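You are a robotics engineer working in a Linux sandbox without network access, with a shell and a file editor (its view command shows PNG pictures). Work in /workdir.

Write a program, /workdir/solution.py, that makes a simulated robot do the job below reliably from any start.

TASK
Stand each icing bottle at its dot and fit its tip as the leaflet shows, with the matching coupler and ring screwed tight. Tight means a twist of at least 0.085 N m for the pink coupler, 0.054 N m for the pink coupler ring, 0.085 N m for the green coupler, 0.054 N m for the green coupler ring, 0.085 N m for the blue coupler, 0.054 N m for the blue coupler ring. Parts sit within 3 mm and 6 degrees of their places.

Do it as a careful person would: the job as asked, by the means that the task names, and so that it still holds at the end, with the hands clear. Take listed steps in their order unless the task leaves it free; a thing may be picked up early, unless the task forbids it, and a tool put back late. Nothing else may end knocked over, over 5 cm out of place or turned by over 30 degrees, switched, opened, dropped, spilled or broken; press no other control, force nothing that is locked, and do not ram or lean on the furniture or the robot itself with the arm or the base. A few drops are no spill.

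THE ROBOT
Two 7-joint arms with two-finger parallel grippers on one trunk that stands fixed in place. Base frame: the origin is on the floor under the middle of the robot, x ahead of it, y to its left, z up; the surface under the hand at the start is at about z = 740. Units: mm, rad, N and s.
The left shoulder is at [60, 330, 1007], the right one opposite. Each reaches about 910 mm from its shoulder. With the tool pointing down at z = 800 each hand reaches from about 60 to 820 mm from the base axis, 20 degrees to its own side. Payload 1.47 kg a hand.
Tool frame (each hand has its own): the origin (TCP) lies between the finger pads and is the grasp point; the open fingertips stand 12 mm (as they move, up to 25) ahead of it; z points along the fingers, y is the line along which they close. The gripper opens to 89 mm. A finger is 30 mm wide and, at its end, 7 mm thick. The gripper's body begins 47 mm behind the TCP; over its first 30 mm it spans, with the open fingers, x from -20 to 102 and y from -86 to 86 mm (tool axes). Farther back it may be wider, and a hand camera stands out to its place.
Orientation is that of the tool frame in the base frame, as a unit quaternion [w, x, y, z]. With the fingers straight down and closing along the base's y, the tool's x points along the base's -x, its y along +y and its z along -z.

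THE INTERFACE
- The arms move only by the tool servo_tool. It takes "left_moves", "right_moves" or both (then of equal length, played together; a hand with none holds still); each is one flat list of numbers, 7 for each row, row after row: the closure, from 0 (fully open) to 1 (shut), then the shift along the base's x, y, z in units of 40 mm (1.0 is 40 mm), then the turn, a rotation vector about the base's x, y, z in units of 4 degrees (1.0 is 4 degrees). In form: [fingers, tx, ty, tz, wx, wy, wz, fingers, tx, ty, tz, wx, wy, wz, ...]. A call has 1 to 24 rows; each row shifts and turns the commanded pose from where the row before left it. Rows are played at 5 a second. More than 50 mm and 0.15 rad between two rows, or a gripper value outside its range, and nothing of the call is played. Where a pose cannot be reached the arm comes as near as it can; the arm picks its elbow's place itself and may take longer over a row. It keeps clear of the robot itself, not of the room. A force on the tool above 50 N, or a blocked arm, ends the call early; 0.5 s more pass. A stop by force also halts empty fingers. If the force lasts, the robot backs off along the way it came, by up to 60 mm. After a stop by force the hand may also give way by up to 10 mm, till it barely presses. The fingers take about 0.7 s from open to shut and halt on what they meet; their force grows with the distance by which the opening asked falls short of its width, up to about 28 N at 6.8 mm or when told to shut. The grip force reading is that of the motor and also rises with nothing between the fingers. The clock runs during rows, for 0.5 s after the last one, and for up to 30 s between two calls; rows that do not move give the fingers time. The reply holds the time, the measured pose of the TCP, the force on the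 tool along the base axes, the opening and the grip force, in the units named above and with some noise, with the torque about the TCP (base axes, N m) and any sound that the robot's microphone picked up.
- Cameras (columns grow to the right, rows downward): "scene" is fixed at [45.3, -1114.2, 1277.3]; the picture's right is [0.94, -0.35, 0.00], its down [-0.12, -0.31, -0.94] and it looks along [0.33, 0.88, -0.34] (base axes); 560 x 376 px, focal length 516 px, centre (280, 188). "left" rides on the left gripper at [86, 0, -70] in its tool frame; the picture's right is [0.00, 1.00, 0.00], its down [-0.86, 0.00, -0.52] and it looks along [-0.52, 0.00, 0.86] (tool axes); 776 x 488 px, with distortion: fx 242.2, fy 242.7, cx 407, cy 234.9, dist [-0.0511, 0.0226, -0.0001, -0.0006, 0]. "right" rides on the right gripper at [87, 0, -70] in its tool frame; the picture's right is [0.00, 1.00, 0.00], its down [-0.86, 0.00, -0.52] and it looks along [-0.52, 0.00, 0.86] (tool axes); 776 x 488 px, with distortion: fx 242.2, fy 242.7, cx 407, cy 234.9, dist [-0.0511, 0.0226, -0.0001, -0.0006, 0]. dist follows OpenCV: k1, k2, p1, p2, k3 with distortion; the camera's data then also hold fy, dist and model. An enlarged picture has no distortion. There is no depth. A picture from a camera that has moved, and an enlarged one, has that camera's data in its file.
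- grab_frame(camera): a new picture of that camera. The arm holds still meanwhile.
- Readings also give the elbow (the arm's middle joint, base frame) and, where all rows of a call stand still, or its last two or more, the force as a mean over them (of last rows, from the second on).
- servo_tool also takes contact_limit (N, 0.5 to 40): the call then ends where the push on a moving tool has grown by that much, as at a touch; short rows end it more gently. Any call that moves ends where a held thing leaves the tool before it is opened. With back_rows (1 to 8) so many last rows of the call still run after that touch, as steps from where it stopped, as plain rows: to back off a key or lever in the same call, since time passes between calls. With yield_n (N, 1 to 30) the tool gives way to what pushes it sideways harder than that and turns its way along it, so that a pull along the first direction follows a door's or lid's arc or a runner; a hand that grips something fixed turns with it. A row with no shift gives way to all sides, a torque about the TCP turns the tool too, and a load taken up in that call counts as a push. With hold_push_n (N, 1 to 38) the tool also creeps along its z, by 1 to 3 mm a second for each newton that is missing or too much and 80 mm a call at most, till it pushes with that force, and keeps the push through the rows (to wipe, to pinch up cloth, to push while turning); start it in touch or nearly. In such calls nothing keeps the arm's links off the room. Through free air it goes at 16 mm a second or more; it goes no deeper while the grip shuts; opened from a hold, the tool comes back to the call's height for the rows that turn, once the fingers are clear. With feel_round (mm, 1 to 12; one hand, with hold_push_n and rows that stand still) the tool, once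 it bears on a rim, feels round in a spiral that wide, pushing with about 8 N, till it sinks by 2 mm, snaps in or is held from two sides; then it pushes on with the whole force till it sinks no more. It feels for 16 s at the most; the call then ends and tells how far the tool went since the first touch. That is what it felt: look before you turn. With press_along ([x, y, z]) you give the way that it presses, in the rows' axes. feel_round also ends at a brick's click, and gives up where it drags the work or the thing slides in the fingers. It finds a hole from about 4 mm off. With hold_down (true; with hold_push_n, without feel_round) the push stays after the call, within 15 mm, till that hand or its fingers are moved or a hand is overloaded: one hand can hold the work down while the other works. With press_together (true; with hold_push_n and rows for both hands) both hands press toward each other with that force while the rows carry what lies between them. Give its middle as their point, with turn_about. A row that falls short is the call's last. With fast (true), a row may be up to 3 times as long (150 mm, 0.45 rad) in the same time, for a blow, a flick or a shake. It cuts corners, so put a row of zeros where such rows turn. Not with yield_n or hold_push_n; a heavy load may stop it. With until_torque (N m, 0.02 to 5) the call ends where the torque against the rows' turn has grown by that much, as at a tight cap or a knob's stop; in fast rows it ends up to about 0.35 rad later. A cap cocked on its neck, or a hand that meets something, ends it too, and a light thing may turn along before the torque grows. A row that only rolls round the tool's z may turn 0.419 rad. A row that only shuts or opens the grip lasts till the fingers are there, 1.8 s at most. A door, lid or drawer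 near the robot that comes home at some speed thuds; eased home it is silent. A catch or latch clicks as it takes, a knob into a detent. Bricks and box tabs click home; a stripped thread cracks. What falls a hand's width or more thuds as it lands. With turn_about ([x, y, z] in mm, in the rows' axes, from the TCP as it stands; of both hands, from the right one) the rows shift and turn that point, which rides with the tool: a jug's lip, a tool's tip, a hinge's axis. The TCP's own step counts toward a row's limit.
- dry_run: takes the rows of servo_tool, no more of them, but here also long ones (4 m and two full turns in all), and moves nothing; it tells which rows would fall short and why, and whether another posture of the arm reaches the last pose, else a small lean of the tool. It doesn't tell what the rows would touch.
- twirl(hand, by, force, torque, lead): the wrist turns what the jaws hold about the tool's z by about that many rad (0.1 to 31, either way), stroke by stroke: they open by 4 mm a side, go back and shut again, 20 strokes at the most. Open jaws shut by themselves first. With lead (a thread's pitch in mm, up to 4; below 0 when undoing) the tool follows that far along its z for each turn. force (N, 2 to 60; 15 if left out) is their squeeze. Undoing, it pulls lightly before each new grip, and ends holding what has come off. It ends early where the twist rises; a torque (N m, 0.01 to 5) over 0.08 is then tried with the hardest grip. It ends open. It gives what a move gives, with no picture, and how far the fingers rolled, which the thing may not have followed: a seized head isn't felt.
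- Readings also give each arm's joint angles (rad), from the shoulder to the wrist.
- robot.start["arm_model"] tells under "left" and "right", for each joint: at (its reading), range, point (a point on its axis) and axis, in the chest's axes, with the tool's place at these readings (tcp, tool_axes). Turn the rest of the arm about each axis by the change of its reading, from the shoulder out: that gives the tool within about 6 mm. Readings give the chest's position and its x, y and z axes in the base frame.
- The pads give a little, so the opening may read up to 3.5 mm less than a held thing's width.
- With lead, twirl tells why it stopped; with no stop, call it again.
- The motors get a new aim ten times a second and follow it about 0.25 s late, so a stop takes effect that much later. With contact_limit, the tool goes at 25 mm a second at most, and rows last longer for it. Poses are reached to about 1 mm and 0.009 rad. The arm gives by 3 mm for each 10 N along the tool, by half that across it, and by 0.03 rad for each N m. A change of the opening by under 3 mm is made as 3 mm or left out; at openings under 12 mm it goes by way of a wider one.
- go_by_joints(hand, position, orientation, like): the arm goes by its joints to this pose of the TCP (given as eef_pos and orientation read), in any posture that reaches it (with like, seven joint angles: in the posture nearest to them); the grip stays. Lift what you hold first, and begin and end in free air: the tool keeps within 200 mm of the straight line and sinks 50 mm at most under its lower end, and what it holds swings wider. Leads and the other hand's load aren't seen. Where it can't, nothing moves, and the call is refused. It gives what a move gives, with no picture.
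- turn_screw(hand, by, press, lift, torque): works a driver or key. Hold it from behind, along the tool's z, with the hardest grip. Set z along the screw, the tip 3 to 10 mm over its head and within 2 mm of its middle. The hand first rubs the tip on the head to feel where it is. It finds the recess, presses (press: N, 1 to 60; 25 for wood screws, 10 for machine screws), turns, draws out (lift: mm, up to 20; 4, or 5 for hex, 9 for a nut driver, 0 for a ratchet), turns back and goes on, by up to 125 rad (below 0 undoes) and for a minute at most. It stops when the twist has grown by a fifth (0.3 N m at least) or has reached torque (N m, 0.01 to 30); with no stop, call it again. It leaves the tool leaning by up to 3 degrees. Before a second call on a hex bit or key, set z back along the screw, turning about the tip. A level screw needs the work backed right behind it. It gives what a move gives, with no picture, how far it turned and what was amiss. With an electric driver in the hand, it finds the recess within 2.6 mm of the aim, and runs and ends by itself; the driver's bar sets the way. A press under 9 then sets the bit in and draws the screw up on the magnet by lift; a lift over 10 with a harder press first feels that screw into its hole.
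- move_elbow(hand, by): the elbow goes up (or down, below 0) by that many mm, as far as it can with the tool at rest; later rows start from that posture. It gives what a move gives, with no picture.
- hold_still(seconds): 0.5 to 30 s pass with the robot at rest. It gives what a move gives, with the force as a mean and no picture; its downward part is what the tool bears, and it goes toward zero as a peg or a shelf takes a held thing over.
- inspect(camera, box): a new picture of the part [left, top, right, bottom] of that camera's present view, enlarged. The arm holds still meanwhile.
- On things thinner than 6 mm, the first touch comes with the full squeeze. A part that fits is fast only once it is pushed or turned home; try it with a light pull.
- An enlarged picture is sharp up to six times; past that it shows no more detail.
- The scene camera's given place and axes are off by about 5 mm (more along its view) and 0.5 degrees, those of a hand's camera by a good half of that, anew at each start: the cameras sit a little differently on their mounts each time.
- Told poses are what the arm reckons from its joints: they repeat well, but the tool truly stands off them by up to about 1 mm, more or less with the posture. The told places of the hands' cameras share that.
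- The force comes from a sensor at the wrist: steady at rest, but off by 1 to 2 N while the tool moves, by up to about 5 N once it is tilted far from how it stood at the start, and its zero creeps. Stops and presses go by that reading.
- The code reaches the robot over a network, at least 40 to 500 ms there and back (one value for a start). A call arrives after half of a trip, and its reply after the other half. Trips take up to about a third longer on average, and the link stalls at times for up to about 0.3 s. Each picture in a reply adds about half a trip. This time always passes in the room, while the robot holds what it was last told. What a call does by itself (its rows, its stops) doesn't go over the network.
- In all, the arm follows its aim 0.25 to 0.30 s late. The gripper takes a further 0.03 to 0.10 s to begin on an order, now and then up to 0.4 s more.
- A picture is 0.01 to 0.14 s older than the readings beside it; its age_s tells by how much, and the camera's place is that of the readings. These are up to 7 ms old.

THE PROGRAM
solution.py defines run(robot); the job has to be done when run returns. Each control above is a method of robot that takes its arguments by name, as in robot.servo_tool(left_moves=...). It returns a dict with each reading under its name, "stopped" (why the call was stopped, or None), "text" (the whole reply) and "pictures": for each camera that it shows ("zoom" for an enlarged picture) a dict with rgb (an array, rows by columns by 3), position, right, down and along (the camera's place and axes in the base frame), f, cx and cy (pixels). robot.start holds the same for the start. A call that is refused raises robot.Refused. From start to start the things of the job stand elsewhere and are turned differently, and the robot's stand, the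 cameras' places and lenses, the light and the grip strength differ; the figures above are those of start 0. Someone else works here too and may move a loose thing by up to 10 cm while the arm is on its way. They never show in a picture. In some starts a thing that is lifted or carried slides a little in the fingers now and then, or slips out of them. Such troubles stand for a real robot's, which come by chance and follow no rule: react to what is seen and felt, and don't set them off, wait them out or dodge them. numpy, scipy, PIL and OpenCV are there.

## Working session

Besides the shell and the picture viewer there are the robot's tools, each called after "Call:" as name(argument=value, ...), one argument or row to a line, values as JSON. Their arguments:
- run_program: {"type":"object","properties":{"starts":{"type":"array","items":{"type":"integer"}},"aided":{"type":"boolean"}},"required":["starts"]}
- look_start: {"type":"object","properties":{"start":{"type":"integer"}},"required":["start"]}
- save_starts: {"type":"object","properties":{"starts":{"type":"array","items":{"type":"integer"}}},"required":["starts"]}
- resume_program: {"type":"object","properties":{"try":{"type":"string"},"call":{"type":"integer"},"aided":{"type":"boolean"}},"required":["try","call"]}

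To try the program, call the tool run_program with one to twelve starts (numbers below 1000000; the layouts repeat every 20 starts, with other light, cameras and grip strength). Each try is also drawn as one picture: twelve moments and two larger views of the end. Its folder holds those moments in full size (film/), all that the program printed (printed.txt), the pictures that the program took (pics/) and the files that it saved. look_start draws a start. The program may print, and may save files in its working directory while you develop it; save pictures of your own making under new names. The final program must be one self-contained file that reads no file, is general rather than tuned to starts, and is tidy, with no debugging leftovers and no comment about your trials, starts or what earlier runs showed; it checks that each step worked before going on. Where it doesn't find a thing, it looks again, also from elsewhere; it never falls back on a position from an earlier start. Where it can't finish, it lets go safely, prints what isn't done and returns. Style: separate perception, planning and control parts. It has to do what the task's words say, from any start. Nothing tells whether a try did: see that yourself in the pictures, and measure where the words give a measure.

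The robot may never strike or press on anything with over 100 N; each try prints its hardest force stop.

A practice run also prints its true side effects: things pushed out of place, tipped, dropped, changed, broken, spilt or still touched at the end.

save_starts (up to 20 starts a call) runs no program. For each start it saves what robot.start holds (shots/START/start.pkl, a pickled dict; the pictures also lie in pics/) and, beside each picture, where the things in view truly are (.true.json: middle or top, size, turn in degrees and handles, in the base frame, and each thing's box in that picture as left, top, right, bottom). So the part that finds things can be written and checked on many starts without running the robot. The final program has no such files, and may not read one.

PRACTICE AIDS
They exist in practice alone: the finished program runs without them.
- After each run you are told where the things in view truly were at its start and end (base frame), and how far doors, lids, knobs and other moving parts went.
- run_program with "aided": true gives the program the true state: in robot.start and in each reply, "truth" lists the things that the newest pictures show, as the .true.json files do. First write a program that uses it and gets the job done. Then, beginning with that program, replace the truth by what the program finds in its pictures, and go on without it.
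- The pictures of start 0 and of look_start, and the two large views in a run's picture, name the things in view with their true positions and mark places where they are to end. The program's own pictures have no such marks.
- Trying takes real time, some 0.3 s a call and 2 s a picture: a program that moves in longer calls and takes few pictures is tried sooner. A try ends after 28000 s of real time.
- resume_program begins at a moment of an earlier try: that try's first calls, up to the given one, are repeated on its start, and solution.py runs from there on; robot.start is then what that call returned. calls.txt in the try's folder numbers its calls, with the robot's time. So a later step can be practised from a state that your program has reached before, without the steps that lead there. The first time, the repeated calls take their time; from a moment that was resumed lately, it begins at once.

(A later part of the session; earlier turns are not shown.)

```bash
cd /workdir && cat src/60_job.py
```

```text
# ======================================================================================
# The job
# ======================================================================================

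class Job:
    ATTEMPTS = 12

    def __init__(self, robot):
        self.arms = {side: Arm(robot, side) for side in ("right", "left")}
        self.arm = self.arms["right"]   # the one at work; the other is parked
        self.scene = Scene()
        self.planner = Planner(self.scene, {side: arm.reach for side, arm in self.arms.items()})

    # ---- getting about ----

    def go(self, way):
        """Follow a way that begins in free air, with the elbow clear of the wall also for work at its end."""
        arm, room = self.arm, self.planner.elbow_room(self.arm.side)
        work = [way[-1].shifted(-UP * 50), way[-1].shifted(UP * 50)]
        if arm.elbow_sway(way + work) > room:
            arm.follow(way[:1])
            way = way[1:]
            arm.tuck_elbow(way + work, room - 5)
        arm.follow(way)

    def travel(self, goal, part=None):
        arm = self.arm
        opening = max(arm.width, arm.opening)
        self.go(self.planner.route(arm.side, arm.stance, goal, opening, part, arm.hold))

    def use(self, side):
        if side != self.arm.side:
            self.travel(self.planner.parking(self.arm.side))
            self.arm = self.arms[side]
        return self.arm

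    def move_to_look(self, side, stance):
        """Bring a wide open hand to the stance; returns whether it got there."""
        try:
            self.use(side).opening = FULL_OPENING
            self.travel(stance)
        except Trouble:
            return False
        return True

    # ---- looking ----

    def look_round(self, side, rise):
        """Views of one hand's half of the table; they also calibrate its camera."""
        arm = self.arm = self.arms[side]
        lookouts, views = [stance.shifted(UP * rise) for stance in self.planner.lookouts(side)], []
        for stance in lookouts if lookouts[0].heading * arm.stance.heading > 0 else lookouts[::-1]:
            self.go([arm.stance, stance])
            views.append(arm.look())
        level_colours(arm.camera, views)
        if not calibrate(arm.camera, views):
            raise Trouble("the table top is not to be made out")
        return views

    def survey(self, rise):
        """Look over the table with both hands and find everything."""
        scene, right, left = self.scene, self.arms["right"], self.arms["left"]
        if rise:
            self.arm = left
            self.go([left.stance, Stance(self.planner.above("left", left.reach.shoulder + [1, 0, 0], 300), 0.0)])
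        views = self.look_round("right", rise)
        self.go([right.stance, self.planner.parking("right")])
        views += self.look_round("left", rise)
        found = find_stand(views)
        if not found:
            raise Trouble("the stand is not to be seen")
        scene.stand, scene.stand_pose = found
        for part in scene.parts:
            matches = find_part(views, part, scene, scene.stand_pose.origin, 560)
            part.pose, part.lost = matches[0].pose if matches else None, not matches
        scene.map_table(views)

    def examine(self, part):
        """Look closely at a loose part; returns whether it is where it was thought to be."""
        view = self.arm.look(margin_round(part.skin, 20 if part.lost else 12))
        others = self.scene.things(without=part)
        match = match_near(view, part, part.pose, others, 8)
        if part.lost or match.edges < 0.45:
            other = match_any_way_up(view, part, self.scene.surface_at(part.middle), others)
            match = other if other.edges > match.edges + (0 if part.lost else 0.08) else match
        if convincing(part, match):
            part.pose = match.pose
        return convincing(part, match)

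    def pose_in_stand(self, part):
        """Look closely at the part's place in the stand: its pose if it is there, otherwise None."""
        seat = self.scene.seat(part)
        view = self.arm.look(margin_round(seat.outward(part.solid.skin), 12))
        match = match_seated(view, part, seat, self.scene.things(without=part))
        return match.pose if convincing(part, match) else None

    def height_over_seat(self, part):
        pose = self.pose_in_stand(part)
        if pose is None:
            raise Trouble("it is not to be seen in its place")
        part.pose = pose
        return pose.origin[2] - self.scene.seat(part).origin[2]

    def check_stand(self):
        """Look at the stand and its stacks; what all views contradict is put right in the scene."""
        scene, views, looks = self.scene, [], 0
        doubtful, poses = scene.stack_tops(), {}
        for side, stance in self.planner.stand_views(self.arm.side):
            if not self.move_to_look(side, stance):
                continue
            views.append(self.arm.look())
            if not scene.follow_stand(views):
                continue
            looks += 1
            poses = {part: self.pose_in_stand(part) for part in doubtful}
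            doubtful = [part for part in doubtful if (poses[part] is not None) != part.mounted]
            if not doubtful:
                return
        if looks < 2:
            raise Trouble("the stand is not to be seen")
        for part in doubtful:
            part.mounted, part.lost, part.done = not part.mounted, part.mounted, False
            part.pose = poses[part] or part.pose

    def identify(self, part):
        """Look from close above at what may be the lost part, until it is clear how it stands or lies."""
        for _ in range(3):
            before = part.pose
            side, stance = self.planner.overlook(part, self.arm.side)
            self.move_to_look(side, stance)
            if not self.examine(part):
                return False
            if abs(before.axes[:, 2] @ part.pose.axes[:, 2]) > 0.85:
                break
        return True

    def search(self, part):
        """Look for a part from above its last place, and then from everywhere."""
        scene, ruled_out = self.scene, []
        last = scene.stand_pose.origin if part.pose is None else part.middle
        for side, stance, radius in self.planner.search_stances(last, self.arm.side):
            if not self.move_to_look(side, stance):
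                continue
            view = self.arm.look()
            scene.review(view)
            for match in find_part([view], part, scene, last, radius, True, ruled_out)[:2]:
                part.pose = match.pose
                if self.identify(part):
                    part.lost = False
                    return
                ruled_out.append(part.middle)
        raise Trouble("it is not to be seen")

    # ---- taking ----

    def choose(self, part):
        """The best transfer that the arm confirms it can make."""
        stances = {side: arm.stance for side, arm in self.arms.items()}
        for plan in self.planner.transfers(part, stances, self.arm.side):
            grasp, lifted = plan.grasp.stance, plan.grasp.stance.shifted(UP * 100)
            over = plan.setting.shifted(UP * (plan.berth.lead_in + Planner.HOVER if plan.berth else 100))
            if self.use(plan.grasp.side).can_follow([lifted, grasp, lifted, over, plan.setting]):
                return plan
        raise Trouble("neither hand can take it")

    def approach(self, part):
        """Hover over the part until a close look bears out the plan for taking it."""
        plan = self.choose(part)
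        for _ in range(4):
            self.arm.opening = plan.grasp.opening
            self.travel(plan.grasp.stance.shifted(UP * (part.solid.height - part.kind.grip + 35)))
            self.scene.review(self.arm.look())
            if not self.examine(part):
                part.lost = True
                raise Trouble("it is not where it was")
            former, plan = plan, self.choose(part)
            if plan.grasp.resembles(former.grasp):
                return plan
        raise Trouble("it does not keep its place")

    def straddle(self, part, stance, opening):
        """From above the part, bring the open fingers down on both sides of it."""
        arm = self.arm
        arm.opening = opening
        clear = part.skin[:, 2].max() - bottoms(stance.pose, hand_boxes(opening)).min() + 8
        arm.follow([stance.at_height(arm.stance.height), stance.shifted(UP * clear)])
        if arm.lower(clear - 3, 6, 5):
            raise Trouble("the fingers met something on the way down")
        arm.settle(stance)

    def take(self, part, grasp):
        arm = self.arm
        self.straddle(part, grasp.stance, grasp.opening)
        arm.set_opening(0)
        if not (arm.holds(part) if grasp.true else arm.loaded):
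            raise Trouble("the fingers did not close on it")
        hold = arm.pose.inverse() @ part.pose
        if grasp.true:
            view = arm.look(margin_round(part.skin, 8))
            match = match_gripped(view, part, part.pose, self.scene.things(without=part))
            if not convincing(part, match):
                raise Trouble("it does not look right between the fingers")
            hold, planned = view.hand.inverse() @ match.pose, hold
            if abs(hold.origin[0] - planned.origin[0]) > 6:
                raise Trouble("the grip is off its middle")
            part.pose = match.pose
        arm.hold, arm.taken_at = hold, arm.stance

    # ---- setting down ----

    def sight(self, part, berth):
        """Measure the held part and its place in one picture; returns the berth as seen."""
        arm, scene = self.arm, self.scene
        base = scene.below(part)[-1] if scene.below(part) else None
        part.pose = arm.pose @ arm.hold
        target = margin_round(berth.point[None] + UP * berth.lead_in, 25 if base else 70)
        view = arm.look(np.concatenate([margin_round(part.skin, 8), target, target - UP * 20]))
        match = match_held(view, part, part.pose, scene.things(without=part))
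        if not convincing(part, match):
            raise Trouble("it does not look right between the fingers")
        part.pose, arm.hold = match.pose, view.hand.inverse() @ match.pose
        if base:
            match = match_near(view, base, base.pose, scene.things(without=base), 4)
            if not convincing(base, match):
                raise Trouble(f"the {base.name} is not in its place")
            return replace(berth, point=np.array([*match.pose.origin[:2], berth.point[2]]))
        pose = scene.stand_pose
        match = refine([view], scene.stand, pose, Pose(berth.point), [2, 2, 0, 0, 0, 0.02], scene.things()[:-1], 3)
        if match.edges < 0.35:
            raise Trouble("the stand is not in its place")
        scene.move_stand(match.pose)
        return scene.berth(part)

    def mount(self, part, berth, setting):
        """Carry the held part to its place, ease it in and let go."""
        arm = self.arm
        over = UP * (berth.lead_in + Planner.HOVER)
        self.travel(setting.shifted(over), part)
        for _ in range(3):
            seen = self.sight(part, berth)
            heading = setting.heading
            if seen.yaw is not None:
                heading += wrapped(square_heading(arm.hold, seen.yaw) - heading, math.pi / 2)
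            setting = setting_stance(arm.hold, seen.point, heading)
            arm.follow([setting.shifted(over)])
            arm.settle(setting.shifted(UP * (berth.lead_in + 4)), arm.hold.origin)
            if berth.lead_in < 15 or not arm.lower(berth.lead_in - 2, part.kind.touch, 4):
                arm.lower((arm.pose @ arm.hold).origin[2] - seen.point[2] + 4, part.kind.touch, 1.5)
            part.pose = arm.pose @ arm.hold
            if not arm.holds(part):
                raise Trouble("it left the fingers")
            if part.pose.origin[2] - seen.point[2] < 2.2:
                self.let_go(part)
                part.pose, part.mounted = Pose.upright(seen.point, part.pose.yaw), True
                return
            arm.follow([arm.stance.at_height(setting.height + over[2])])
        raise Trouble("it will not go in")

    def set_down(self, part, stance):
        """Carry the held part to above the stance, lower it until it is borne, and let go."""
        self.travel(stance.shifted(UP * Planner.HOVER), part)
        self.arm.lower(Planner.HOVER + 3, part.kind.touch, 2)
        self.let_go(part)
        part.lost = True

    def let_go(self, part):
        arm = self.arm
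        if arm.hold is not None:
            part.pose, arm.hold = arm.pose @ arm.hold, None
        arm.set_opening(max(arm.width, part.kind.width) + 12)

    def withdraw(self, part):
        """Rise until the fingertips are well above the part."""
        arm = self.arm
        lowest = bottoms(arm.stance.pose, hand_boxes(arm.width)).min()
        arm.follow([arm.stance.shifted(UP * max(part.skin[:, 2].max() + 15 - lowest, 0))])

    # ---- screwing ----

    def hover_over(self, part):
        """Bring an upright hand above a part in the stand; returns how far above its seat the part is."""
        if flat_distance(self.arm.stance.point, part.middle) < 50:
            self.withdraw(part)
        side, stance = self.planner.twirling(part, self.arm.side, self.arm.stance)
        self.use(side).opening = part.kind.width + 16
        self.travel(stance.shifted(UP * 60))
        return self.height_over_seat(part)

    def screw(self, part, angle):
        """Turn a part that sits on its thread; returns whether the wrist met the twist that is asked."""
        side, stance = self.planner.twirling(part, self.arm.side, self.arm.stance)
        if side == self.arm.side and np.linalg.norm(stance.point - self.arm.stance.point) < 8 and self.arm.upright:
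            self.arm.settle(stance)
        else:
            self.hover_over(part)
            stance = grip_stance(part, self.arm.stance.heading, 0.0, 2)
            self.straddle(part, stance, part.kind.width + 16)
        tight = self.arm.twirl(angle, part.kind.pitch, part.kind.twist * (1 if angle > 0 else 2))
        if self.arm.width < part.kind.width + 4:
            self.let_go(part)
        self.withdraw(part)
        return tight

    def secure(self, part):
        """Tighten a mounted part if it has a thread, and see that it is down on its seat."""
        kind = part.kind
        tight = self.screw(part, 19) if kind.pitch else True
        if flat_distance(self.arm.stance.point, part.middle) < 50:
            self.withdraw(part)
            height = self.height_over_seat(part)
        else:
            height = self.hover_over(part)
        if height < 3 and tight:
            part.pose, part.done = Pose.upright(self.scene.seat(part).origin, part.pose.yaw), True
            return
        if tight or height > kind.entry - kind.seat - 2:
            if kind.pitch:
                self.screw(part, -15)
                self.height_over_seat(part)
            part.mounted = False
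            raise Trouble("it stands too high")
        raise Trouble("it is not tight yet")

    # ---- the steps ----

    def advance(self, part):
        """Bring the part home, or at least one stage nearer to it."""
        if part.lost:
            self.search(part)
        if not part.mounted:
            plan = self.approach(part)
            self.take(part, plan.grasp)
            if not plan.berth:
                self.set_down(part, plan.setting)
                self.withdraw(part)
                return
            self.mount(part, plan.berth, plan.setting)
        self.secure(part)

    def empty_hand(self, part):
        """Put back what is still in the hand, open the fingers and rise clear."""
        arm = self.arm
        if arm.hold is not None:
            part.lost = True
            if arm.loaded:
                self.set_down(part, arm.taken_at)
        if arm.hold is not None or arm.opening < part.kind.width:
            self.let_go(part)
        if part.pose is not None and flat_distance(arm.stance.point, part.middle) < 100:
            self.withdraw(part)

    def attempt(self, label, step, *arguments):
        """Run a step and report its trouble; returns whether it went through."""
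        try:
            step(*arguments)
        except Trouble as trouble:
            print(f"{label}: {trouble}")
            return False
        return True

    def recover(self, part):
        if not any(self.attempt(part.name, self.empty_hand, part) for _ in range(3)):
            self.attempt(part.name, self.arm.lower, self.arm.stance.height - TABLE, part.kind.touch, 4)
            self.let_go(part)
            self.attempt(part.name, self.withdraw, part)
        self.attempt("stand", self.check_stand)

    def next_part(self):
        return next((part for part in self.scene.parts if not part.done and part.attempts < self.ATTEMPTS
                     and all(other.done for other in self.scene.below(part))), None)

    def run(self):
        if not any(self.attempt("survey", self.survey, rise) for rise in (0, 20, 40)):
            return
        while self.next_part():
            while part := self.next_part():
                part.attempts += 1
                if not self.attempt(part.name, self.advance, part):
                    self.recover(part)
            self.attempt("stand", self.check_stand)


def run(robot):
    job = Job(robot)
    job.run()
    undone = [part.name for part in job.scene.parts if not part.done]
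    print("Not done: " + ", ".join(undone) if undone else "All three bottles are fitted.")
```

```bash
cd /workdir && cat src/30_views.py src/32_fit.py
```

```text
# ======================================================================================
# Perception: pictures, camera calibration and the fitting of models to pictures
# ======================================================================================

WOOD_CHROMA = np.array([0.24, 0.44], np.float32)


def ramp(value, low, high):
    return np.clip((value - low) / (high - low), 0, 1)


PAINTS = {  # how much a pixel looks like each paint, from log(R/G), log(G/B) and brightness
    "pink": lambda a, b, light: ramp(a, 0.3, 0.45) * ramp(a - b, 0.25, 0.5),
    "green": lambda a, b, light: ramp(-a, 0.0, 0.2) * ramp(b, 0.25, 0.45),
    "blue": lambda a, b, light: ramp(-a - b, 0.05, 0.3) * ramp(-b, -0.15, 0.0) * ramp(-a, -0.05, 0.05),
    "gold": lambda a, b, light: ramp(b, 0.66, 0.9) * ramp(a, 0.15, 0.28) * ramp(0.2 * b - a, -0.36, -0.28),
    "copper": lambda a, b, light: ramp(a - 0.2 * b, 0.29, 0.38) * ramp(b - a, -0.15, 0.0),
    "white": lambda a, b, light: ramp(-np.abs(b - 0.05), -0.3, -0.2) * ramp(-np.abs(a - 0.05), -0.25, -0.15),
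    "wood": lambda a, b, light: ramp(-np.abs(a - 0.27), -0.25, -0.2) * ramp(b, 0.2, 0.26) * ramp(light, 3.6, 3.8),
}


def camera_pose(picture):
    u, _, vt = np.linalg.svd(np.column_stack([picture["right"], picture["down"], picture["along"]]))
    return Pose(picture["position"], u @ vt)


class Camera:
    """A hand camera: its told mount, the correction to that mount, and its colour cast."""

    def __init__(self, picture, hand):
        self.mount = hand.inverse() @ camera_pose(picture)
        self.correction = Pose()
        self.cast = np.zeros(2, np.float32)
        self.size = np.array(picture["rgb"].shape[1::-1])
        self.focal = np.array([picture["f"], picture["fy"]])
        self.centre = np.array([picture["cx"], picture["cy"]]) - 0.5
        self.distortion = np.array(picture["dist"], float)
        self.matrix = np.array([[self.focal[0], 0, self.centre[0]], [0, self.focal[1], self.centre[1]], [0, 0, 1]])
        self.straighten = cv2.initUndistortRectifyMap(self.matrix, self.distortion, None, self.matrix,
                                                      tuple(self.size), cv2.CV_32FC1)

    def box_around(self, hand, points):
        """The part of the picture, taken from this pose of the hand, that holds the points."""
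        local = (hand @ self.mount @ self.correction).inward(points)
        local[:, 2] = np.maximum(local[:, 2], 20)
        pixels = cv2.projectPoints(local, np.zeros(3), np.zeros(3), self.matrix, self.distortion)[0][:, 0]
        half = self.size / 2 * np.clip(np.max(np.ptp(pixels, axis=0) / self.size), 1 / 5, 0.98)
        middle = np.clip((pixels.min(0) + pixels.max(0)) / 2, half + 1, self.size - half - 1)
        return [int(v) for v in (*(middle - half), *(middle + half))]


class View:
    """One picture of a hand camera, as a pinhole picture with a known pose."""

    def __init__(self, picture, camera, tcp, width):
        self.camera = camera
        self.hand = Pose(tcp, camera_pose(picture).axes @ camera.mount.axes.T)
        self.told = self.hand @ camera.mount
        self.focal = np.array([picture["f"], picture.get("fy", picture["f"])])
        self.centre = np.array([picture["cx"], picture["cy"]]) - 0.5
        self.rgb = picture["rgb"]
        if "dist" in picture:
            self.rgb = cv2.remap(self.rgb, *camera.straighten, cv2.INTER_CUBIC, borderMode=cv2.BORDER_REPLICATE)
        self.size = np.array(self.rgb.shape[1::-1])
        self._fingers = hand_boxes(width)[:10]
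        self._cache = {}

    @property
    def pose(self):
        return self.told @ self.camera.correction

    def project(self, points):
        local = self.pose.inward(points)
        return local[..., :2] / np.maximum(local[..., 2:], 1e-3) * self.focal + self.centre

    def rays(self, pixels):
        flat = (pixels - self.centre) / self.focal
        return np.concatenate([flat, np.ones_like(flat[..., :1])], -1)

    def pixels_per_mm(self, point):
        return self.focal[0] / max(self.pose.inward(point)[2], 20)

    def sample(self, image, points):
        pixels = np.clip(self.project(points), -10, 5000).astype(np.float32)
        return cv2.remap(image, pixels, None, cv2.INTER_LINEAR)

    def behind_hand(self, points):
        eye = self.hand.inward(self.pose.origin)
        rays = (self.hand.inward(points) - eye)[:, None, None]
        crossings = (self._fingers - eye) / np.where(np.abs(rays) < 1e-6, 1e-6, rays)
        enter, leave = crossings.min(2).max(2), crossings.max(2).min(2)
        return ((enter < np.minimum(leave, 1)) & (leave > 0)).any(1)

    def shows(self, points, things):
        """Which points are in the picture and hidden neither by the hand nor by the things."""
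        pixels = self.project(points)
        shown = np.all((pixels > 3) & (pixels < self.size - 4), axis=1) & ~self.behind_hand(points)
        for body, pose in things:
            if shown.any():
                shown[shown] = ~body.hides(pose.inward(points[shown]), pose.inward(self.pose.origin))
        return shown

    def _cached(self, key, make):
        if key not in self._cache:
            self._cache[key] = make()
        return self._cache[key]

    def clear(self):
        """A mask of the pixels that the hand does not cover."""
        def make():
            pixels = np.stack(np.meshgrid(*(np.arange(3, n, 6.0) for n in self.size)), -1)
            covered = self.behind_hand(self.pose.outward(self.rays(pixels).reshape(-1, 3) * 500))
            covered = cv2.dilate(covered.reshape(pixels.shape[:2]).astype(np.float32), np.ones((3, 3)))
            return 1 - cv2.resize(covered, tuple(self.size), interpolation=cv2.INTER_NEAREST)
        return self._cached("clear", make)

    def channels(self, blur):
        """Log(R/G), log(G/B) and log brightness, smoothed by `blur` pixels."""
        red, green, blue = cv2.split(np.log(cv2.GaussianBlur(self.rgb.astype(np.float32), (0, 0), blur) + 6))
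        return red - green - self.camera.cast[0], green - blue - self.camera.cast[1], (red + green + blue) / 3

    def paint(self, name):
        """How much each pixel looks like the paint, from 0 to 1."""
        def make():
            return self._steel() if name == "steel" else PAINTS[name](*self.channels(0.8))
        return self._cached(name, lambda: make() * self.clear())

    def _steel(self):
        """Steel mirrors the table; only its level faces show, as narrow patches greyer than the wood."""
        scale = self.focal[0] / (self.pose.origin[2] - TABLE)
        a, b, _ = self.channels(max(0.7, 0.4 * scale))
        around = cv2.morphologyEx(b, cv2.MORPH_CLOSE, np.ones((2 * round(7 * scale) + 1,) * 2))
        neutral = cv2.erode(ramp(-np.abs(a - 0.17), -0.3, -0.2), np.ones((5, 5)))
        return ramp(around - b, 0.06, 0.2) * ramp(around, 0.25, 0.35) * ramp(-around, -0.9, -0.75) * neutral

    def contrast(self, blur):
        """The products (xx, xy, yy) of the gradients, scaled so that any clear edge peaks near 1."""
        def make():
            tensor = 0
            for channel, weight in zip(self.channels(blur), (1.5, 1.0, 0.7)):
                dx, dy = (cv2.Scharr(channel, -1, *order, scale=weight * blur / 12.8) for order in ((1, 0), (0, 1)))
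                tensor = tensor + cv2.merge([dx * dx, dx * dy, dy * dy])
            strongest = cv2.dilate(tensor[..., 0] + tensor[..., 2], np.ones((2 * round(blur * 1.2) + 1,) * 2))
            return tensor / (strongest + 0.08 ** 2)[..., None]
        return self._cached(blur, make)


def level_colours(camera, views):
    """Set the camera's colour cast so that the table top has its usual colour."""
    camera.cast = np.zeros(2, np.float32)
    chroma = []
    for view in views:
        a, b, light = (channel[::4, ::4] for channel in view.channels(1.0))
        wooden = (a > 0.05) & (a < 0.6) & (b > 0.24) & (b < 1) & (light > 4) & (view.clear()[::4, ::4] > 0)
        chroma.append(np.column_stack([a[wooden], b[wooden]]))
    camera.cast = (np.median(np.concatenate(chroma), axis=0) - WOOD_CHROMA).astype(np.float32)


def level_grid(low, high, spacing, z):
    x, y = np.meshgrid(np.arange(low[0], high[0], spacing), np.arange(low[1], high[1], spacing), indexing="ij")
    return np.dstack([x, y, np.full(x.shape, z)])


def grain_matches(views, reach):
    """Patches of the table's grain found in two views: the views, both rays and a weight matrix."""
    middle = np.mean([view.pose.origin for view in views], axis=0)
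    grid = level_grid(middle - 420, middle + 420, 1.0, TABLE)
    half, margin, tops = 22, 60, []
    for view in views:
        grain = view.sample(view.channels(0.6)[2], grid)
        steep = np.linalg.norm(grid - view.pose.origin, axis=2) < 1.7 * (view.pose.origin[2] - TABLE)
        usable = ((view.sample(view.paint("wood"), grid) > 0.3) & steep).astype(np.uint8)
        tops.append((cv2.GaussianBlur(grain, (0, 0), 1.0) - cv2.GaussianBlur(grain, (0, 0), 5),
                     cv2.erode(cv2.medianBlur(usable, 5), np.ones((57, 57)), borderValue=0)))
    matches = []
    for (i, (first, first_usable)), (j, (second, second_usable)) in itertools.combinations(enumerate(tops), 2):
        cells = np.argwhere((first_usable & second_usable)[margin:-margin:30, margin:-margin:30]) * 30 + margin
        for x, y in cells:
            wide = half + reach
            scores = cv2.matchTemplate(second[x - wide:x + wide + 1, y - wide:y + wide + 1],
                                       first[x - half:x + half + 1, y - half:y + half + 1], cv2.TM_CCOEFF_NORMED)
            _, best, _, (v, u) = cv2.minMaxLoc(scores)
            if best < 0.6 or min(u, v) == 0 or max(u, v) == 2 * reach:
                continue
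            s = scores[u - 1:u + 2, v - 1:v + 2].astype(float)
            twist = (s[2, 0] + s[0, 2] - s[2, 2] - s[0, 0]) / 4
            curve = np.array([[2 * s[1, 1] - s[0, 1] - s[2, 1], twist], [twist, 2 * s[1, 1] - s[1, 0] - s[1, 2]]])
            if np.linalg.eigvalsh(curve)[0] < 1e-3:
                continue
            shift = np.linalg.solve(curve, [(s[2, 1] - s[0, 1]) / 2, (s[1, 2] - s[1, 0]) / 2]) + [u - reach, v - reach]
            matches.append((i, j, views[i].rays(views[i].project(grid[x, y])),
                            views[j].rays(views[j].project(grid[x, y] + [*shift, 0])),
                            np.linalg.cholesky(curve / (1.02 - best)).T))
    return matches


def calibrate(camera, views):
    """Correct the camera's mount so that all views agree on the grain of the table top."""
    told_axes = np.array([view.told.axes for view in views])
    told_origins = np.array([view.told.origin for view in views])
    scale = np.concatenate([[5] * 3, [0.01] * 3, np.tile([0.15] * 3 + [0.0006] * 3, len(views))])
    unknowns = np.zeros(len(scale))

    def misfit(values, first, second, first_rays, second_rays, weights):
        mount, play = (values * scale)[:6], (values * scale)[6:].reshape(-1, 6)
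        axes = Rotation.from_rotvec(play[:, 3:]).as_matrix() @ told_axes @ rotation(mount[3:])
        origins = told_origins + told_axes @ mount[:3] + play[:, :3]

        def on_table(index, rays):
            rays = np.einsum("nij,nj->ni", axes[index], rays)
            return origins[index, :2] + rays[:, :2] * (TABLE - origins[index, 2:]) / rays[:, 2:]

        gaps = np.einsum("nij,nj->ni", weights, on_table(first, first_rays) - on_table(second, second_rays)) / 0.15
        return np.concatenate([0.5 * (np.sign(gaps) * np.sqrt(np.log1p(gaps ** 2))).ravel(), values])

    for reach in (16, 4):
        matches = grain_matches(views, reach)
        if len(matches) < 20:
            return False
        columns = [np.array(column) for column in zip(*matches)]
        unknowns = least_squares(misfit, unknowns, args=columns, max_nfev=40).x
        camera.correction = Pose(unknowns[:3] * scale[:3], rotation(unknowns[3:6] * scale[3:6]))
    return True


@dataclass
class Match:
    """A body laid over pictures, with the shares of its edges and of its paint that they bear out."""
    pose: Pose
    edges: float = 0.0
    paint: float = 0.0
    seen: float = 0.0

    @property
    def score(self):
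        return self.edges + self.paint


def edge_probes(view, body, pose, others):
    """The body's visible edge points with their normals and lengths in the picture."""
    middles, spans = body.edges(pose.inward(view.pose.origin))
    middles, spans = pose.outward(middles), spans @ pose.axes.T
    shown = view.shows(middles, [(body, pose), *others])
    middles, spans = middles[shown], spans[shown]
    along = view.project(middles + spans / 2) - view.project(middles - spans / 2)
    lengths = np.linalg.norm(along, axis=1) + 1e-9
    return middles, along[:, ::-1] * [1, -1] / lengths[:, None], lengths


def edge_strength(tensors, normals):
    x, y = normals[..., 0], normals[..., 1]
    return tensors[..., 0] * x * x + 2 * tensors[..., 1] * x * y + tensors[..., 2] * y * y


def blur_for(pixels):
    return 0.8 * 2 ** int(np.clip(round(math.log2(pixels / 0.8)), 0, 3))


def best_shift(views, body, pose, shifts, coarseness, others):
    """Try the body at each shift from the pose and return the best match."""
    edges, paint, length, area, seen = np.zeros(len(shifts)), np.zeros(len(shifts)), 1e-9, 1e-9, 0.0
    for view in views:
        points, paints = body.faces(pose.inward(view.pose.origin))
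        points = pose.outward(points)
        shown = view.shows(points, [(body, pose), *others])
        if shown.mean() < 0.15:
            continue
        scale = view.pixels_per_mm(pose.origin)
        for name in set(paints[shown]):
            paint += scale * view.sample(view.paint(name), points[shown & (paints == name)] + shifts[:, None]).sum(1)
        area += scale * shown.sum()
        seen += shown.mean()
        points, normals, lengths = edge_probes(view, body, pose, others)
        if len(points):
            tensors = view.sample(view.contrast(blur_for(coarseness * scale)), points + shifts[:, None])
            edges += edge_strength(tensors, normals) @ lengths
            length += lengths.sum()
    best = int(np.argmax(edges / length + paint / area))
    return Match(pose.shifted(shifts[best]), edges[best] / length, paint[best] / area, seen)


def sweep(views, body, poses, axes, reach, others=()):
    """The best match among the poses, each shifted by up to `reach` along the given axes."""
    step = max(reach) / (6 if np.count_nonzero(reach) > 1 else 14)
    spans = [np.arange(-round(r / step), round(r / step) + 1) * step for r in reach]
    shifts = np.array(list(itertools.product(*spans))) @ axes.T
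    return max((best_shift(views, body, pose, shifts, 0.6 * step, others) for pose in poses), key=lambda m: m.score)


def edge_gaps(view, points, normals, reach):
    """How far (pixels, along the normals) the nearest clear edges lie from the points, and their strength."""
    blur = blur_for(reach / 4)
    steps = np.linspace(-reach - 2 * blur, reach + 2 * blur, 33)
    pixels = view.project(points)[:, None] + normals[:, None] * steps[:, None]
    tensors = cv2.remap(view.contrast(blur), pixels.astype(np.float32), None, cv2.INTER_CUBIC)
    strength = edge_strength(tensors, normals[:, None])
    before, here, after = strength[:, :-2], strength[:, 1:-1], strength[:, 2:]
    peaks = np.where((here > before) & (here >= after), here, 0) * np.exp(-(steps[1:-1] / (reach + blur)) ** 2)
    best = (np.arange(len(points)), np.argmax(peaks, axis=1))
    between = (after - before)[best] / np.maximum(2 * (2 * here - before - after)[best], 1e-6)
    return steps[1:-1][best[1]] + np.clip(between, -0.5, 0.5) * (steps[1] - steps[0]), peaks[best]


def refine(views, body, pose, frame, spread, others=(), reach=2.0):
    """Pull the body's edges onto those of the pictures.

    The body moves along and about the axes of `frame`; `spread` says for each of these six
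    motions how far it may be expected to go.
    """
    spread, motion, start = np.array(spread, float), np.zeros(6), pose
    for window in reach * np.array([1, 0.8, 0.6, 0.4, 0.3, 0.2]):
        normal, pull = np.eye(6), -motion
        for view in views:
            points, normals, lengths = edge_probes(view, body, pose, others)
            if len(points) < 5:
                continue
            scale = view.pixels_per_mm(pose.origin)
            tolerance = max(window * scale, 1.2)
            gaps, strength = edge_gaps(view, points, normals, tolerance)
            ways = np.concatenate([np.broadcast_to(frame.axes.T[:, None], (3, len(points), 3)),
                                   np.cross(frame.axes.T[:, None], points - frame.origin)])
            slopes = np.sum((view.project(points + ways * 1e-3) - view.project(points)) * normals, -1).T * 1e3 * spread
            weights = strength / (1 + (2 * gaps / tolerance) ** 2) * lengths / (6 * scale * (0.3 + 0.1 * scale) ** 2)
            normal += slopes.T @ (slopes * weights[:, None])
            pull = pull + slopes.T @ (gaps * weights)
        motion = motion + np.linalg.solve(normal, pull)
        pose = frame @ Pose(motion[:3] * spread[:3], rotation(motion[3:] * spread[3:])) @ frame.inverse() @ start
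    return best_shift(views, body, pose, np.zeros((1, 3)), 0.3, others)
```

```bash
cd /workdir && cat src/34_search.py src/36_scene.py src/50_control.py
```

```text
TABLE_LOW, TABLE_HIGH = (130.0, -780.0), (1030.0, 780.0)


def paint_shares(views, paint, grid):
    """For each point of the grid, the share of the views of it that show the paint there."""
    total, weight = 0, 0.05
    for view in views:
        rays = view.pose.origin - grid
        steepness = np.maximum(rays[..., 2] / np.linalg.norm(rays, axis=2), 0) ** 2
        total = total + steepness * view.sample(view.paint(paint), grid)
        weight = weight + steepness * view.sample(view.clear(), grid)
    return total / weight


def peaks_of(response, floor):
    cells = np.argwhere((response == cv2.dilate(response, np.ones((9, 9)))) & (response > floor))
    return sorted(map(tuple, cells), key=lambda cell: -response[cell])


def sightings(views, paint, heights, size, centre, radius):
    """The places near `centre`, best first, where the views show a patch of this paint and size."""
    low, high = np.maximum(centre[:2] - radius - 40, TABLE_LOW), np.minimum(centre[:2] + radius + 40, TABLE_HIGH)
    if np.any(high - low < 30):
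        return []
    grids = [level_grid(low, high, 3.0, TABLE + height) for height in heights]
    share = np.mean([paint_shares(views, paint, grid) for grid in grids], axis=0)
    core, around = (cv2.GaussianBlur(share, (0, 0), size / 3.0 * k) for k in (0.7, 2.0))
    places = [grids[0][cell][:2] for cell in peaks_of(core - 0.8 * around, 0.01)]
    return [place for place in places if flat_distance(place, centre) < radius]


def find_stand(views):
    """The stand's body and pose, from three dots of different colours in a row; None if it is not seen."""
    dots = {colour: sightings(views, colour, [StandBody.TOP], 7, np.zeros(2), 1000)[:6] for colour in COLOURS}
    found = []
    for colours in itertools.permutations(COLOURS):
        for first, middle, last in itertools.product(*(dots[colour] for colour in colours)):
            in_row = flat_distance(first + last, 2 * middle) < 14
            if in_row and abs(flat_distance(first, last) - 2 * StandBody.PITCH) < 10:
                body = StandBody(colours)
                row = Pose.upright([*(first + middle + last) / 3, TABLE], bearing(last - first))
                pose = row @ Pose([0, -StandBody.DOT_Y, 0])
                match = refine(views, body, pose, pose, [4, 4, 0, 0, 0, 0.04], reach=4)
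                if match.edges > 0.35 and match.paint > 0.6:
                    found.append((match.score, body, match.pose))
    return max(found, key=lambda entry: entry[0])[1:] if found else None


def match_resting(views, part, place, others, fallen):
    """The best match for a part that stands near `place`, or, if it may have `fallen`, lies there."""
    families = [[part.resting(place, yaw) for yaw in part.solid.spins(15)]]
    for lean in part.kind.lying if fallen else ():
        yaws = np.radians(np.arange(0, 360, 15)) if lean < 180 else [0.0]
        families.append([part.resting(place, yaw, math.radians(lean)) for yaw in yaws])
    reach = 8 + part.solid.height / 8
    views = sorted((view for view in views if view.shows(place[None] + UP * 10, ())[0]),
                   key=lambda view: np.linalg.norm(view.pose.origin - place))[:4]
    matches = []
    for poses in families:
        rough = sweep(views, part.solid, poses, np.eye(3), (reach, reach, 0), others)
        matches.append(settle_match(views, part, rough.pose, others, reach / 5))
    return max(matches, key=lambda match: match.score)


def settle_match(views, part, pose, others, reach):
    """Refine the pose of a part that rests on a level surface."""
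    turns = part.solid.period > 0 or 0.5 < pose.lean < 2.6
    pivot = Pose(pose.outward(UP * part.solid.height / 2))
    return refine(views, part.solid, pose, pivot, [4, 4, 0, 0, 0, 0.15 * turns], others, reach)


def spun(part, pose):
    """The pose, and for a tip with teeth also those that differ from it only by their position."""
    return [pose] if part.solid.square else [pose @ Pose.upright((0, 0, 0), spin) for spin in part.solid.spins(10)]


def match_near(view, part, pose, others, reach):
    """The match for a resting part that is expected within `reach` of the pose."""
    rough = sweep([view], part.solid, spun(part, pose), np.eye(3), (reach, reach, 0), others)
    return settle_match([view], part, rough.pose, others, max(reach / 5, 1.2))


def match_any_way_up(view, part, place, others):
    """The match, in a close view, for a part that may have fallen. A ring's ends differ only in their bore."""
    pose = match_resting([view], part, place, others, fallen=True).pose
    over = pose @ Pose(UP * part.solid.height, rotation([math.pi, 0, 0]))
    return max((match_near(view, part, pose, others, 3) for pose in ((pose, over) if part.step == "ring" else (pose,))),
               key=lambda match: match.edges)


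def level_frame(view, origin):
    """A frame with z up and y along the line on which the fingers close."""
    return Pose.upright(origin, bearing(view.hand.axes[:, 1]) - math.pi / 2)


def match_gripped(view, part, pose, others):
    """The match for a resting part on which the fingers have closed, bringing it to their middle."""
    across = view.hand.axes[:, 1]
    frame = level_frame(view, pose.outward(UP * (part.kind.grip + 6)))
    pose = pose.shifted(across * ((view.hand.origin - frame.origin) @ across))
    rough = sweep([view], part.solid, spun(part, pose), frame.axes, (5, 0, 0), others)
    turns = part.solid.period > 0 or 0.5 < pose.lean < 2.6
    return refine([view], part.solid, rough.pose, frame, [3, 0.1, 0, 0, 0, 0.1 * turns], others, 1.2)


def match_held(view, part, pose, others):
    """The match for a part that may have slid up or down, or swung, between the fingers."""
    pinch = level_frame(view, view.hand.outward([0, 0, fingertip_reach(part.kind.width) - 8]))
    stayed = refine([view], part.solid, pose, pinch, [0.2, 0.1, 0.2, 0, 0.005, 0], others, 1.2)
    rough = sweep([view], part.solid, [pose], pinch.axes, (0, 0, 10), others)
    slid = refine([view], part.solid, rough.pose, pinch, [0.2, 0.1, 3, 0, 0.02, 0], others, 1.5)
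    match = slid if slid.edges > stayed.edges + 0.1 else stayed
    if match.edges < 0.42:
        swings = [pinch @ Pose(axes=rotation([0, angle, 0])) @ pinch.inverse() @ pose for angle in np.arange(-6, 7) * 0.05]
        rough = sweep([view], part.solid, swings, pinch.axes, (0, 0, 10), others)
        swung = refine([view], part.solid, rough.pose, pinch, [0.5, 0.1, 3, 0, 0.05, 0], others, 1.5)
        match = swung if swung.edges > match.edges + 0.1 else match
    return match


def match_seated(view, part, seat, others):
    """The match for a part on its place in the stand, which may stand higher than its seat."""
    frame = level_frame(view, seat.origin)
    rough = sweep([view], part.solid, spun(part, seat.shifted(UP * 4)), frame.axes, (0, 3, 8), others)
    return refine([view], part.solid, rough.pose, frame, [0.3, 1, 3, 0, 0, 0.1 * bool(part.solid.period)], others, 1.5)


def convincing(part, match):
    """Bare metal mirrors what is round it, so good edges count even without the paint."""
    beyond_doubt = match.edges > (0.38 if part.paint == "steel" else 0.5)
    return match.seen > 0.3 and match.edges > 0.3 and (match.paint > 0.3 or beyond_doubt)


def find_part(views, part, scene, centre, radius, fallen=False, ruled_out=()):
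    """What looks like the loose part within `radius` of `centre`, as matches with the best first."""
    others = scene.things(without=part)
    heights = {"bottle": (15, 40), "coupler": (8, 20), "ring": (8,), "tip": (5, 15)}[part.step]
    places = sightings(views, part.paint, (1,) if part.paint == "steel" else heights, part.solid.radius, centre, radius)
    places = [place for place in places
              if not scene.taken(place, part) and all(flat_distance(place, other) > 25 for other in ruled_out)]
    matches = [match_resting(views, part, scene.surface_at(place), others, fallen)
               for place in places[:6 if part.paint == "steel" else 3]]
    return sorted((match for match in matches if convincing(part, match)), key=lambda match: -match.score)


@dataclass(frozen=True)
class Berth:
    """The place in the stand on which a part is set down."""
    point: np.ndarray   # for the middle of its foot
    yaw: float          # of a square opening, otherwise None
    lead_in: float      # how far above the point its foot first has to fit round or into something


class Scene:
    """What is known of the table, the stand and the parts."""
    CELL = 10.0

    def __init__(self):
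        self.parts = [Part(step, colour) for step in LEAFLET_STEPS for colour in COLOURS]
        self.stand = self.stand_pose = None
        self.fixtures = np.zeros((0, 3))
        self.bare = np.zeros((0, 3))
        self.wall = None   # its y; it stands to the left

    def placed(self, without=None):
        """The parts whose places are known."""
        return [part for part in self.parts if part is not without and part.pose is not None and not part.lost]

    def things(self, without=None):
        """The bodies whose places are known, with their poses."""
        return [(part.solid, part.pose) for part in self.placed(without)] + [(self.stand, self.stand_pose)]

    def below(self, part):
        """The parts that have to be in place before this one, from the bottle up."""
        return [other for other in self.parts[:self.parts.index(part)] if other.colour == part.colour]

    def stack_tops(self):
        """Of each stack the topmost part, and the next one if that has got lost and may be there."""
        tops = []
        for colour in COLOURS:
            stack = [part for part in self.parts if part.colour == colour]
            count = sum(part.mounted for part in stack)
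            tops += stack[:count][-1:] + [part for part in stack[count:count + 1] if part.lost]
        return tops

    def seat(self, part):
        """The pose that the part is to end in."""
        return self.stand_pose @ Pose(self.stand.pocket(part.colour) + UP * part.kind.seat)

    def berth(self, part):
        kind = part.kind
        return Berth(self.seat(part).origin + UP * (kind.entry - kind.seat),
                     self.stand_pose.yaw if part.solid.square else None, kind.approach - kind.entry)

    def move_stand(self, pose):
        for part in self.parts:
            if part.mounted:
                part.pose = pose @ self.stand_pose.inverse() @ part.pose
        self.stand_pose = pose

    def on_stand(self, place, margin=0.0):
        return np.all(np.abs(self.stand_pose.inward([*place[:2], TABLE])[:2]) < StandBody.HALF + margin)

    def surface_at(self, place):
        return np.array([place[0], place[1], TABLE + (StandBody.TOP if self.on_stand(place) else 0)])

    def room_at(self, places, obstacles):
        """How far each place is from the nearest obstacle; nothing off the bare table."""
        room, astray = (cKDTree(points[:, :2]).query(places[:, :2])[0] for points in (obstacles, self.bare))
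        return room * (astray < self.CELL)

    def taken(self, place, by):
        """Whether another part or one of the stand's dots is known to be at the place."""
        dot = self.stand_pose.outward([self.stand.places[by.colour], StandBody.DOT_Y, 0])
        return flat_distance(place, dot) < 6 or any(
            flat_distance(place, part.middle) < part.solid.radius + 4 for part in self.placed(without=by))

    def follow_stand(self, views):
        """Find the stand in the views, where it was or elsewhere; returns whether it is seen."""
        pose = self.stand_pose
        match = refine(views, self.stand, pose, pose, [2, 2, 0, 0, 0, 0.02], self.things()[:-1], 3)
        if match.edges > 0.35 and match.paint > 0.5:
            return True
        found = find_stand(views)
        if found:
            self.move_stand(found[1])
        return bool(found)

    def review(self, view):
        """Follow the stand and the loose parts in this view, in case someone has moved them."""
        if flat_distance(self.stand_pose.origin, view.hand.origin) < 350:
            self.follow_stand([view])
        for part in self.placed():
            if part.mounted or flat_distance(part.middle, view.hand.origin) > 250:
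                continue
            match = match_near(view, part, part.pose, self.things(without=part), 5)
            if not convincing(part, match):
                matches = find_part([view], part, self, part.middle, 130)
                part.pose = matches[0].pose if matches else part.pose

    def map_table(self, views):
        """Find the bare table, and take whatever else stands on it or behind it as a fixture."""
        grid = level_grid(TABLE_LOW, TABLE_HIGH, self.CELL, TABLE)
        wood = np.max([view.sample(view.paint("wood"), grid) for view in views], axis=0) > 0.5
        wood = cv2.morphologyEx(wood.astype(np.uint8), cv2.MORPH_OPEN, np.ones((3, 3)))
        _, labels, stats, _ = cv2.connectedComponentsWithStats(wood, connectivity=4)
        table = (labels == 1 + np.argmax(stats[1:, cv2.CC_STAT_AREA])).astype(np.uint8)
        for body, pose in self.things():
            cells = (pose.outward(body.skin)[:, 1::-1] - TABLE_LOW[::-1]) / self.CELL
            footprint = cv2.fillConvexPoly(np.zeros_like(table), cv2.convexHull(np.round(cells).astype(np.int32)), 1)
            table |= cv2.dilate(footprint, np.ones((3, 3)))
        table = cv2.morphologyEx(table, cv2.MORPH_CLOSE, np.ones((5, 5)))
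        self.bare = grid[cv2.erode(table, np.ones((11, 11)), borderValue=0) > 0]
        front = TABLE_LOW[0] + self.CELL * np.argmax(table.sum(1) > 0.5 * table.sum(1).max())
        self.wall = TABLE_HIGH[1] - self.CELL * np.argmax(table.sum(0)[::-1] > 0.4 * table.sum(0).max())
        # Things such as the leaflet lean back from their foot. Small patches only lie hidden behind a bottle.
        blocked = (table == 0) & (grid[..., 0] > front + 60) & (grid[..., 1] < self.wall)
        blocked = cv2.morphologyEx(blocked.astype(np.uint8), cv2.MORPH_OPEN, np.ones((7, 7))) > 0
        depth = cv2.distanceTransform(1 - table, cv2.DIST_L2, 5) * self.CELL
        leaning = blocked & (depth < 200)
        slope = grid[leaning] + UP * np.minimum(2 * depth[leaning], 270)[:, None]
        wall = [[x, self.wall, z] for x in np.arange(0, 1000, 20) for z in TABLE + np.arange(0, 500, 20)]
        self.fixtures = np.concatenate([slope, wall])


# ======================================================================================
# Control: one arm with its gripper and its camera
# ======================================================================================

class Arm:
    def __init__(self, robot, side):
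        self.robot, self.side, self.reading = robot, side, robot.start
        self.linkage = Linkage(robot.start["arm_model"][side], robot.start["chest position"])
        self.reach = Reach(self.linkage.points[0])
        self.camera = Camera(robot.start["pictures"][side], self.pose)
        self.opening = self.width   # asked of the fingers
        self.hold = None            # the pose of the held part in the tool frame
        self.taken_at = None        # the stance in which it was taken
        self._adopt_pose()

    def _read(self, name):
        return self.reading[f"{self.side}_{name}"]

    @property
    def pose(self):
        w, x, y, z = self._read("orientation")
        return Pose(self._read("eef_pos"), Rotation.from_quat([x, y, z, w]).as_matrix())

    @property
    def width(self):
        return self._read("width")

    @property
    def loaded(self):
        return self.opening == 0 and self.width > 6

    @property
    def upright(self):
        return abs(self.stance.tilt) < 0.15

    def _adopt_pose(self):
        """Take the measured pose as the one that further rows start from."""
        self._aim = pose = self.pose
        rolled = self.reach.outward(pose.origin) + self._read("joint angles")[6] * (1 if self.side == "left" else -1)
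        heading = rolled + wrapped(bearing(pose.axes[:, 1]) + math.pi / 2 - rolled)
        forward = pose.axes[:, 2] @ [math.cos(heading), math.sin(heading), 0]
        self.stance = Stance(pose.origin, heading, math.atan2(forward, -pose.axes[2, 2]))

    def _rows(self, stances, turn_limit):
        """The rows that lead through the stances, and the pose in which they end."""
        closure, rows, aim = float(np.clip(1 - self.opening / FULL_OPENING, 0, 1)), [], self._aim
        for stance in stances:
            turn = rotation_vector(stance.pose.axes @ aim.axes.T)
            turn *= turn_limit / max(np.linalg.norm(turn), turn_limit)
            rows += [closure, *map(float, (stance.point - aim.origin) / 40), *map(float, np.degrees(turn) / 4)]
            aim = Pose(stance.point, rotation(turn) @ aim.axes)
        return {f"{self.side}_moves": rows}, aim

    def _command(self, control, **arguments):
        try:
            self.reading = getattr(self.robot, control)(**arguments)
        except self.robot.Refused as refusal:
            raise Trouble(f"{control} was refused: {refusal}") from refusal

    def _play(self, stances, **options):
        """Play one row for each stance; returns why the robot stopped early, or None."""
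        for first in range(0, len(stances), 24):
            batch = stances[first:first + 24]
            rows, aim = self._rows(batch, 0.145)
            self._command("servo_tool", **rows, **options)
            self.stance, self._aim = batch[-1], aim
            if self.reading["stopped"] or np.linalg.norm(self.pose.origin - self.stance.point) > 8:
                self._adopt_pose()
                return self.reading["stopped"] or "the arm fell short"
        return None

    def _steps(self, goals, shift, turn):
        return [stance for last, goal in zip([self.stance, *goals], goals) for stance in last.steps_to(goal, shift, turn)]

    def can_follow(self, goals):
        rows, _ = self._rows(self._steps(goals, 300, 1.5)[:24], math.pi)
        try:
            return "every row is in reach" in self.robot.dry_run(**rows)["text"]
        except self.robot.Refused:
            return False

    def follow(self, goals):
        """Move through the stances in straight lines, pausing at each."""
        stances, last = [], self.stance
        for goal in goals:
            if np.linalg.norm(goal.point - last.point) > 0.01 or (goal.heading, goal.tilt) != (last.heading, last.tilt):
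                stances += last.steps_to(goal, 36, 0.13) + [goal]
            last = goal
        stopped = self._play(stances + [last]) if stances else None
        if stopped:
            raise Trouble(stopped)

    def settle(self, stance, spot=(0, 0, 0)):
        """Go to the stance and take out the remaining error at a spot of the tool frame."""
        self.follow([stance])
        for _ in range(3):
            error = stance.pose.outward(spot) - self.pose.outward(spot)
            if np.abs(error).max() < 0.4:
                break
            self.follow([self.stance.shifted(0.7 * error)])

    def lower(self, depth, force, step):
        """Sink by `depth` in steps of this size; returns whether a touch of that force ended it."""
        goal = self.stance.shifted(-UP * depth)
        stopped = self._play(self.stance.steps_to(goal, step, 1) + [goal], contact_limit=force)
        if stopped and "changed by as much as was asked" not in stopped:
            raise Trouble(stopped)
        return bool(stopped)

    def set_opening(self, opening):
        if abs(opening - self.opening) > 0.5:
            self.opening = opening
            self._play([self.stance])

    def holds(self, part):
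        """Whether the fingers are closed across the part's middle."""
        return self.loaded and abs(self.width - part.kind.width) < 4

    def twirl(self, angle, pitch, torque):
        """Screw what is between the fingers; returns whether the torque was met."""
        self._command("twirl", hand=self.side, by=angle, force=15, torque=torque, lead=math.copysign(pitch, angle))
        self.opening = self.width
        self._adopt_pose()
        return "rose to the torque" in (self.reading["stopped"] or "")

    def elbow_sway(self, goals):
        return self.linkage.sway(np.array(self._read("joint angles")), self._steps(goals, 50, 0.2))

    def tuck_elbow(self, goals, room):
        """With the hand at rest, swing the elbow in until it will keep within `room` on the way to the goals."""
        stances, postures = self._steps(goals, 50, 0.2), [np.array(self._read("joint angles"))]
        sways = [self.linkage.sway(postures[0], stances)]
        while sways[-1] > room and len(postures) < 15:
            postures.append(self.linkage.tucked(postures[-1]))
            sways.append(self.linkage.sway(postures[-1], stances))
        if np.argmin(sways) > 0:
            try:
                self._command("go_by_joints", hand=self.side, position=self._read("eef_pos"),
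                              orientation=self._read("orientation"), like=postures[np.argmin(sways)].tolist())
            except Trouble:
                self._command("move_elbow", hand=self.side, by=150)
            self._adopt_pose()

    def look(self, points=None):
        """A view from the hand's camera, enlarged round the points if there are any."""
        if points is None:
            picture = self.robot.grab_frame(camera=self.side)["pictures"][self.side]
        else:
            box = self.camera.box_around(self.pose, points)
            picture = self.robot.inspect(camera=self.side, box=box)["pictures"]["zoom"]
        return View(picture, self.camera, self.pose.origin, self.width)
```

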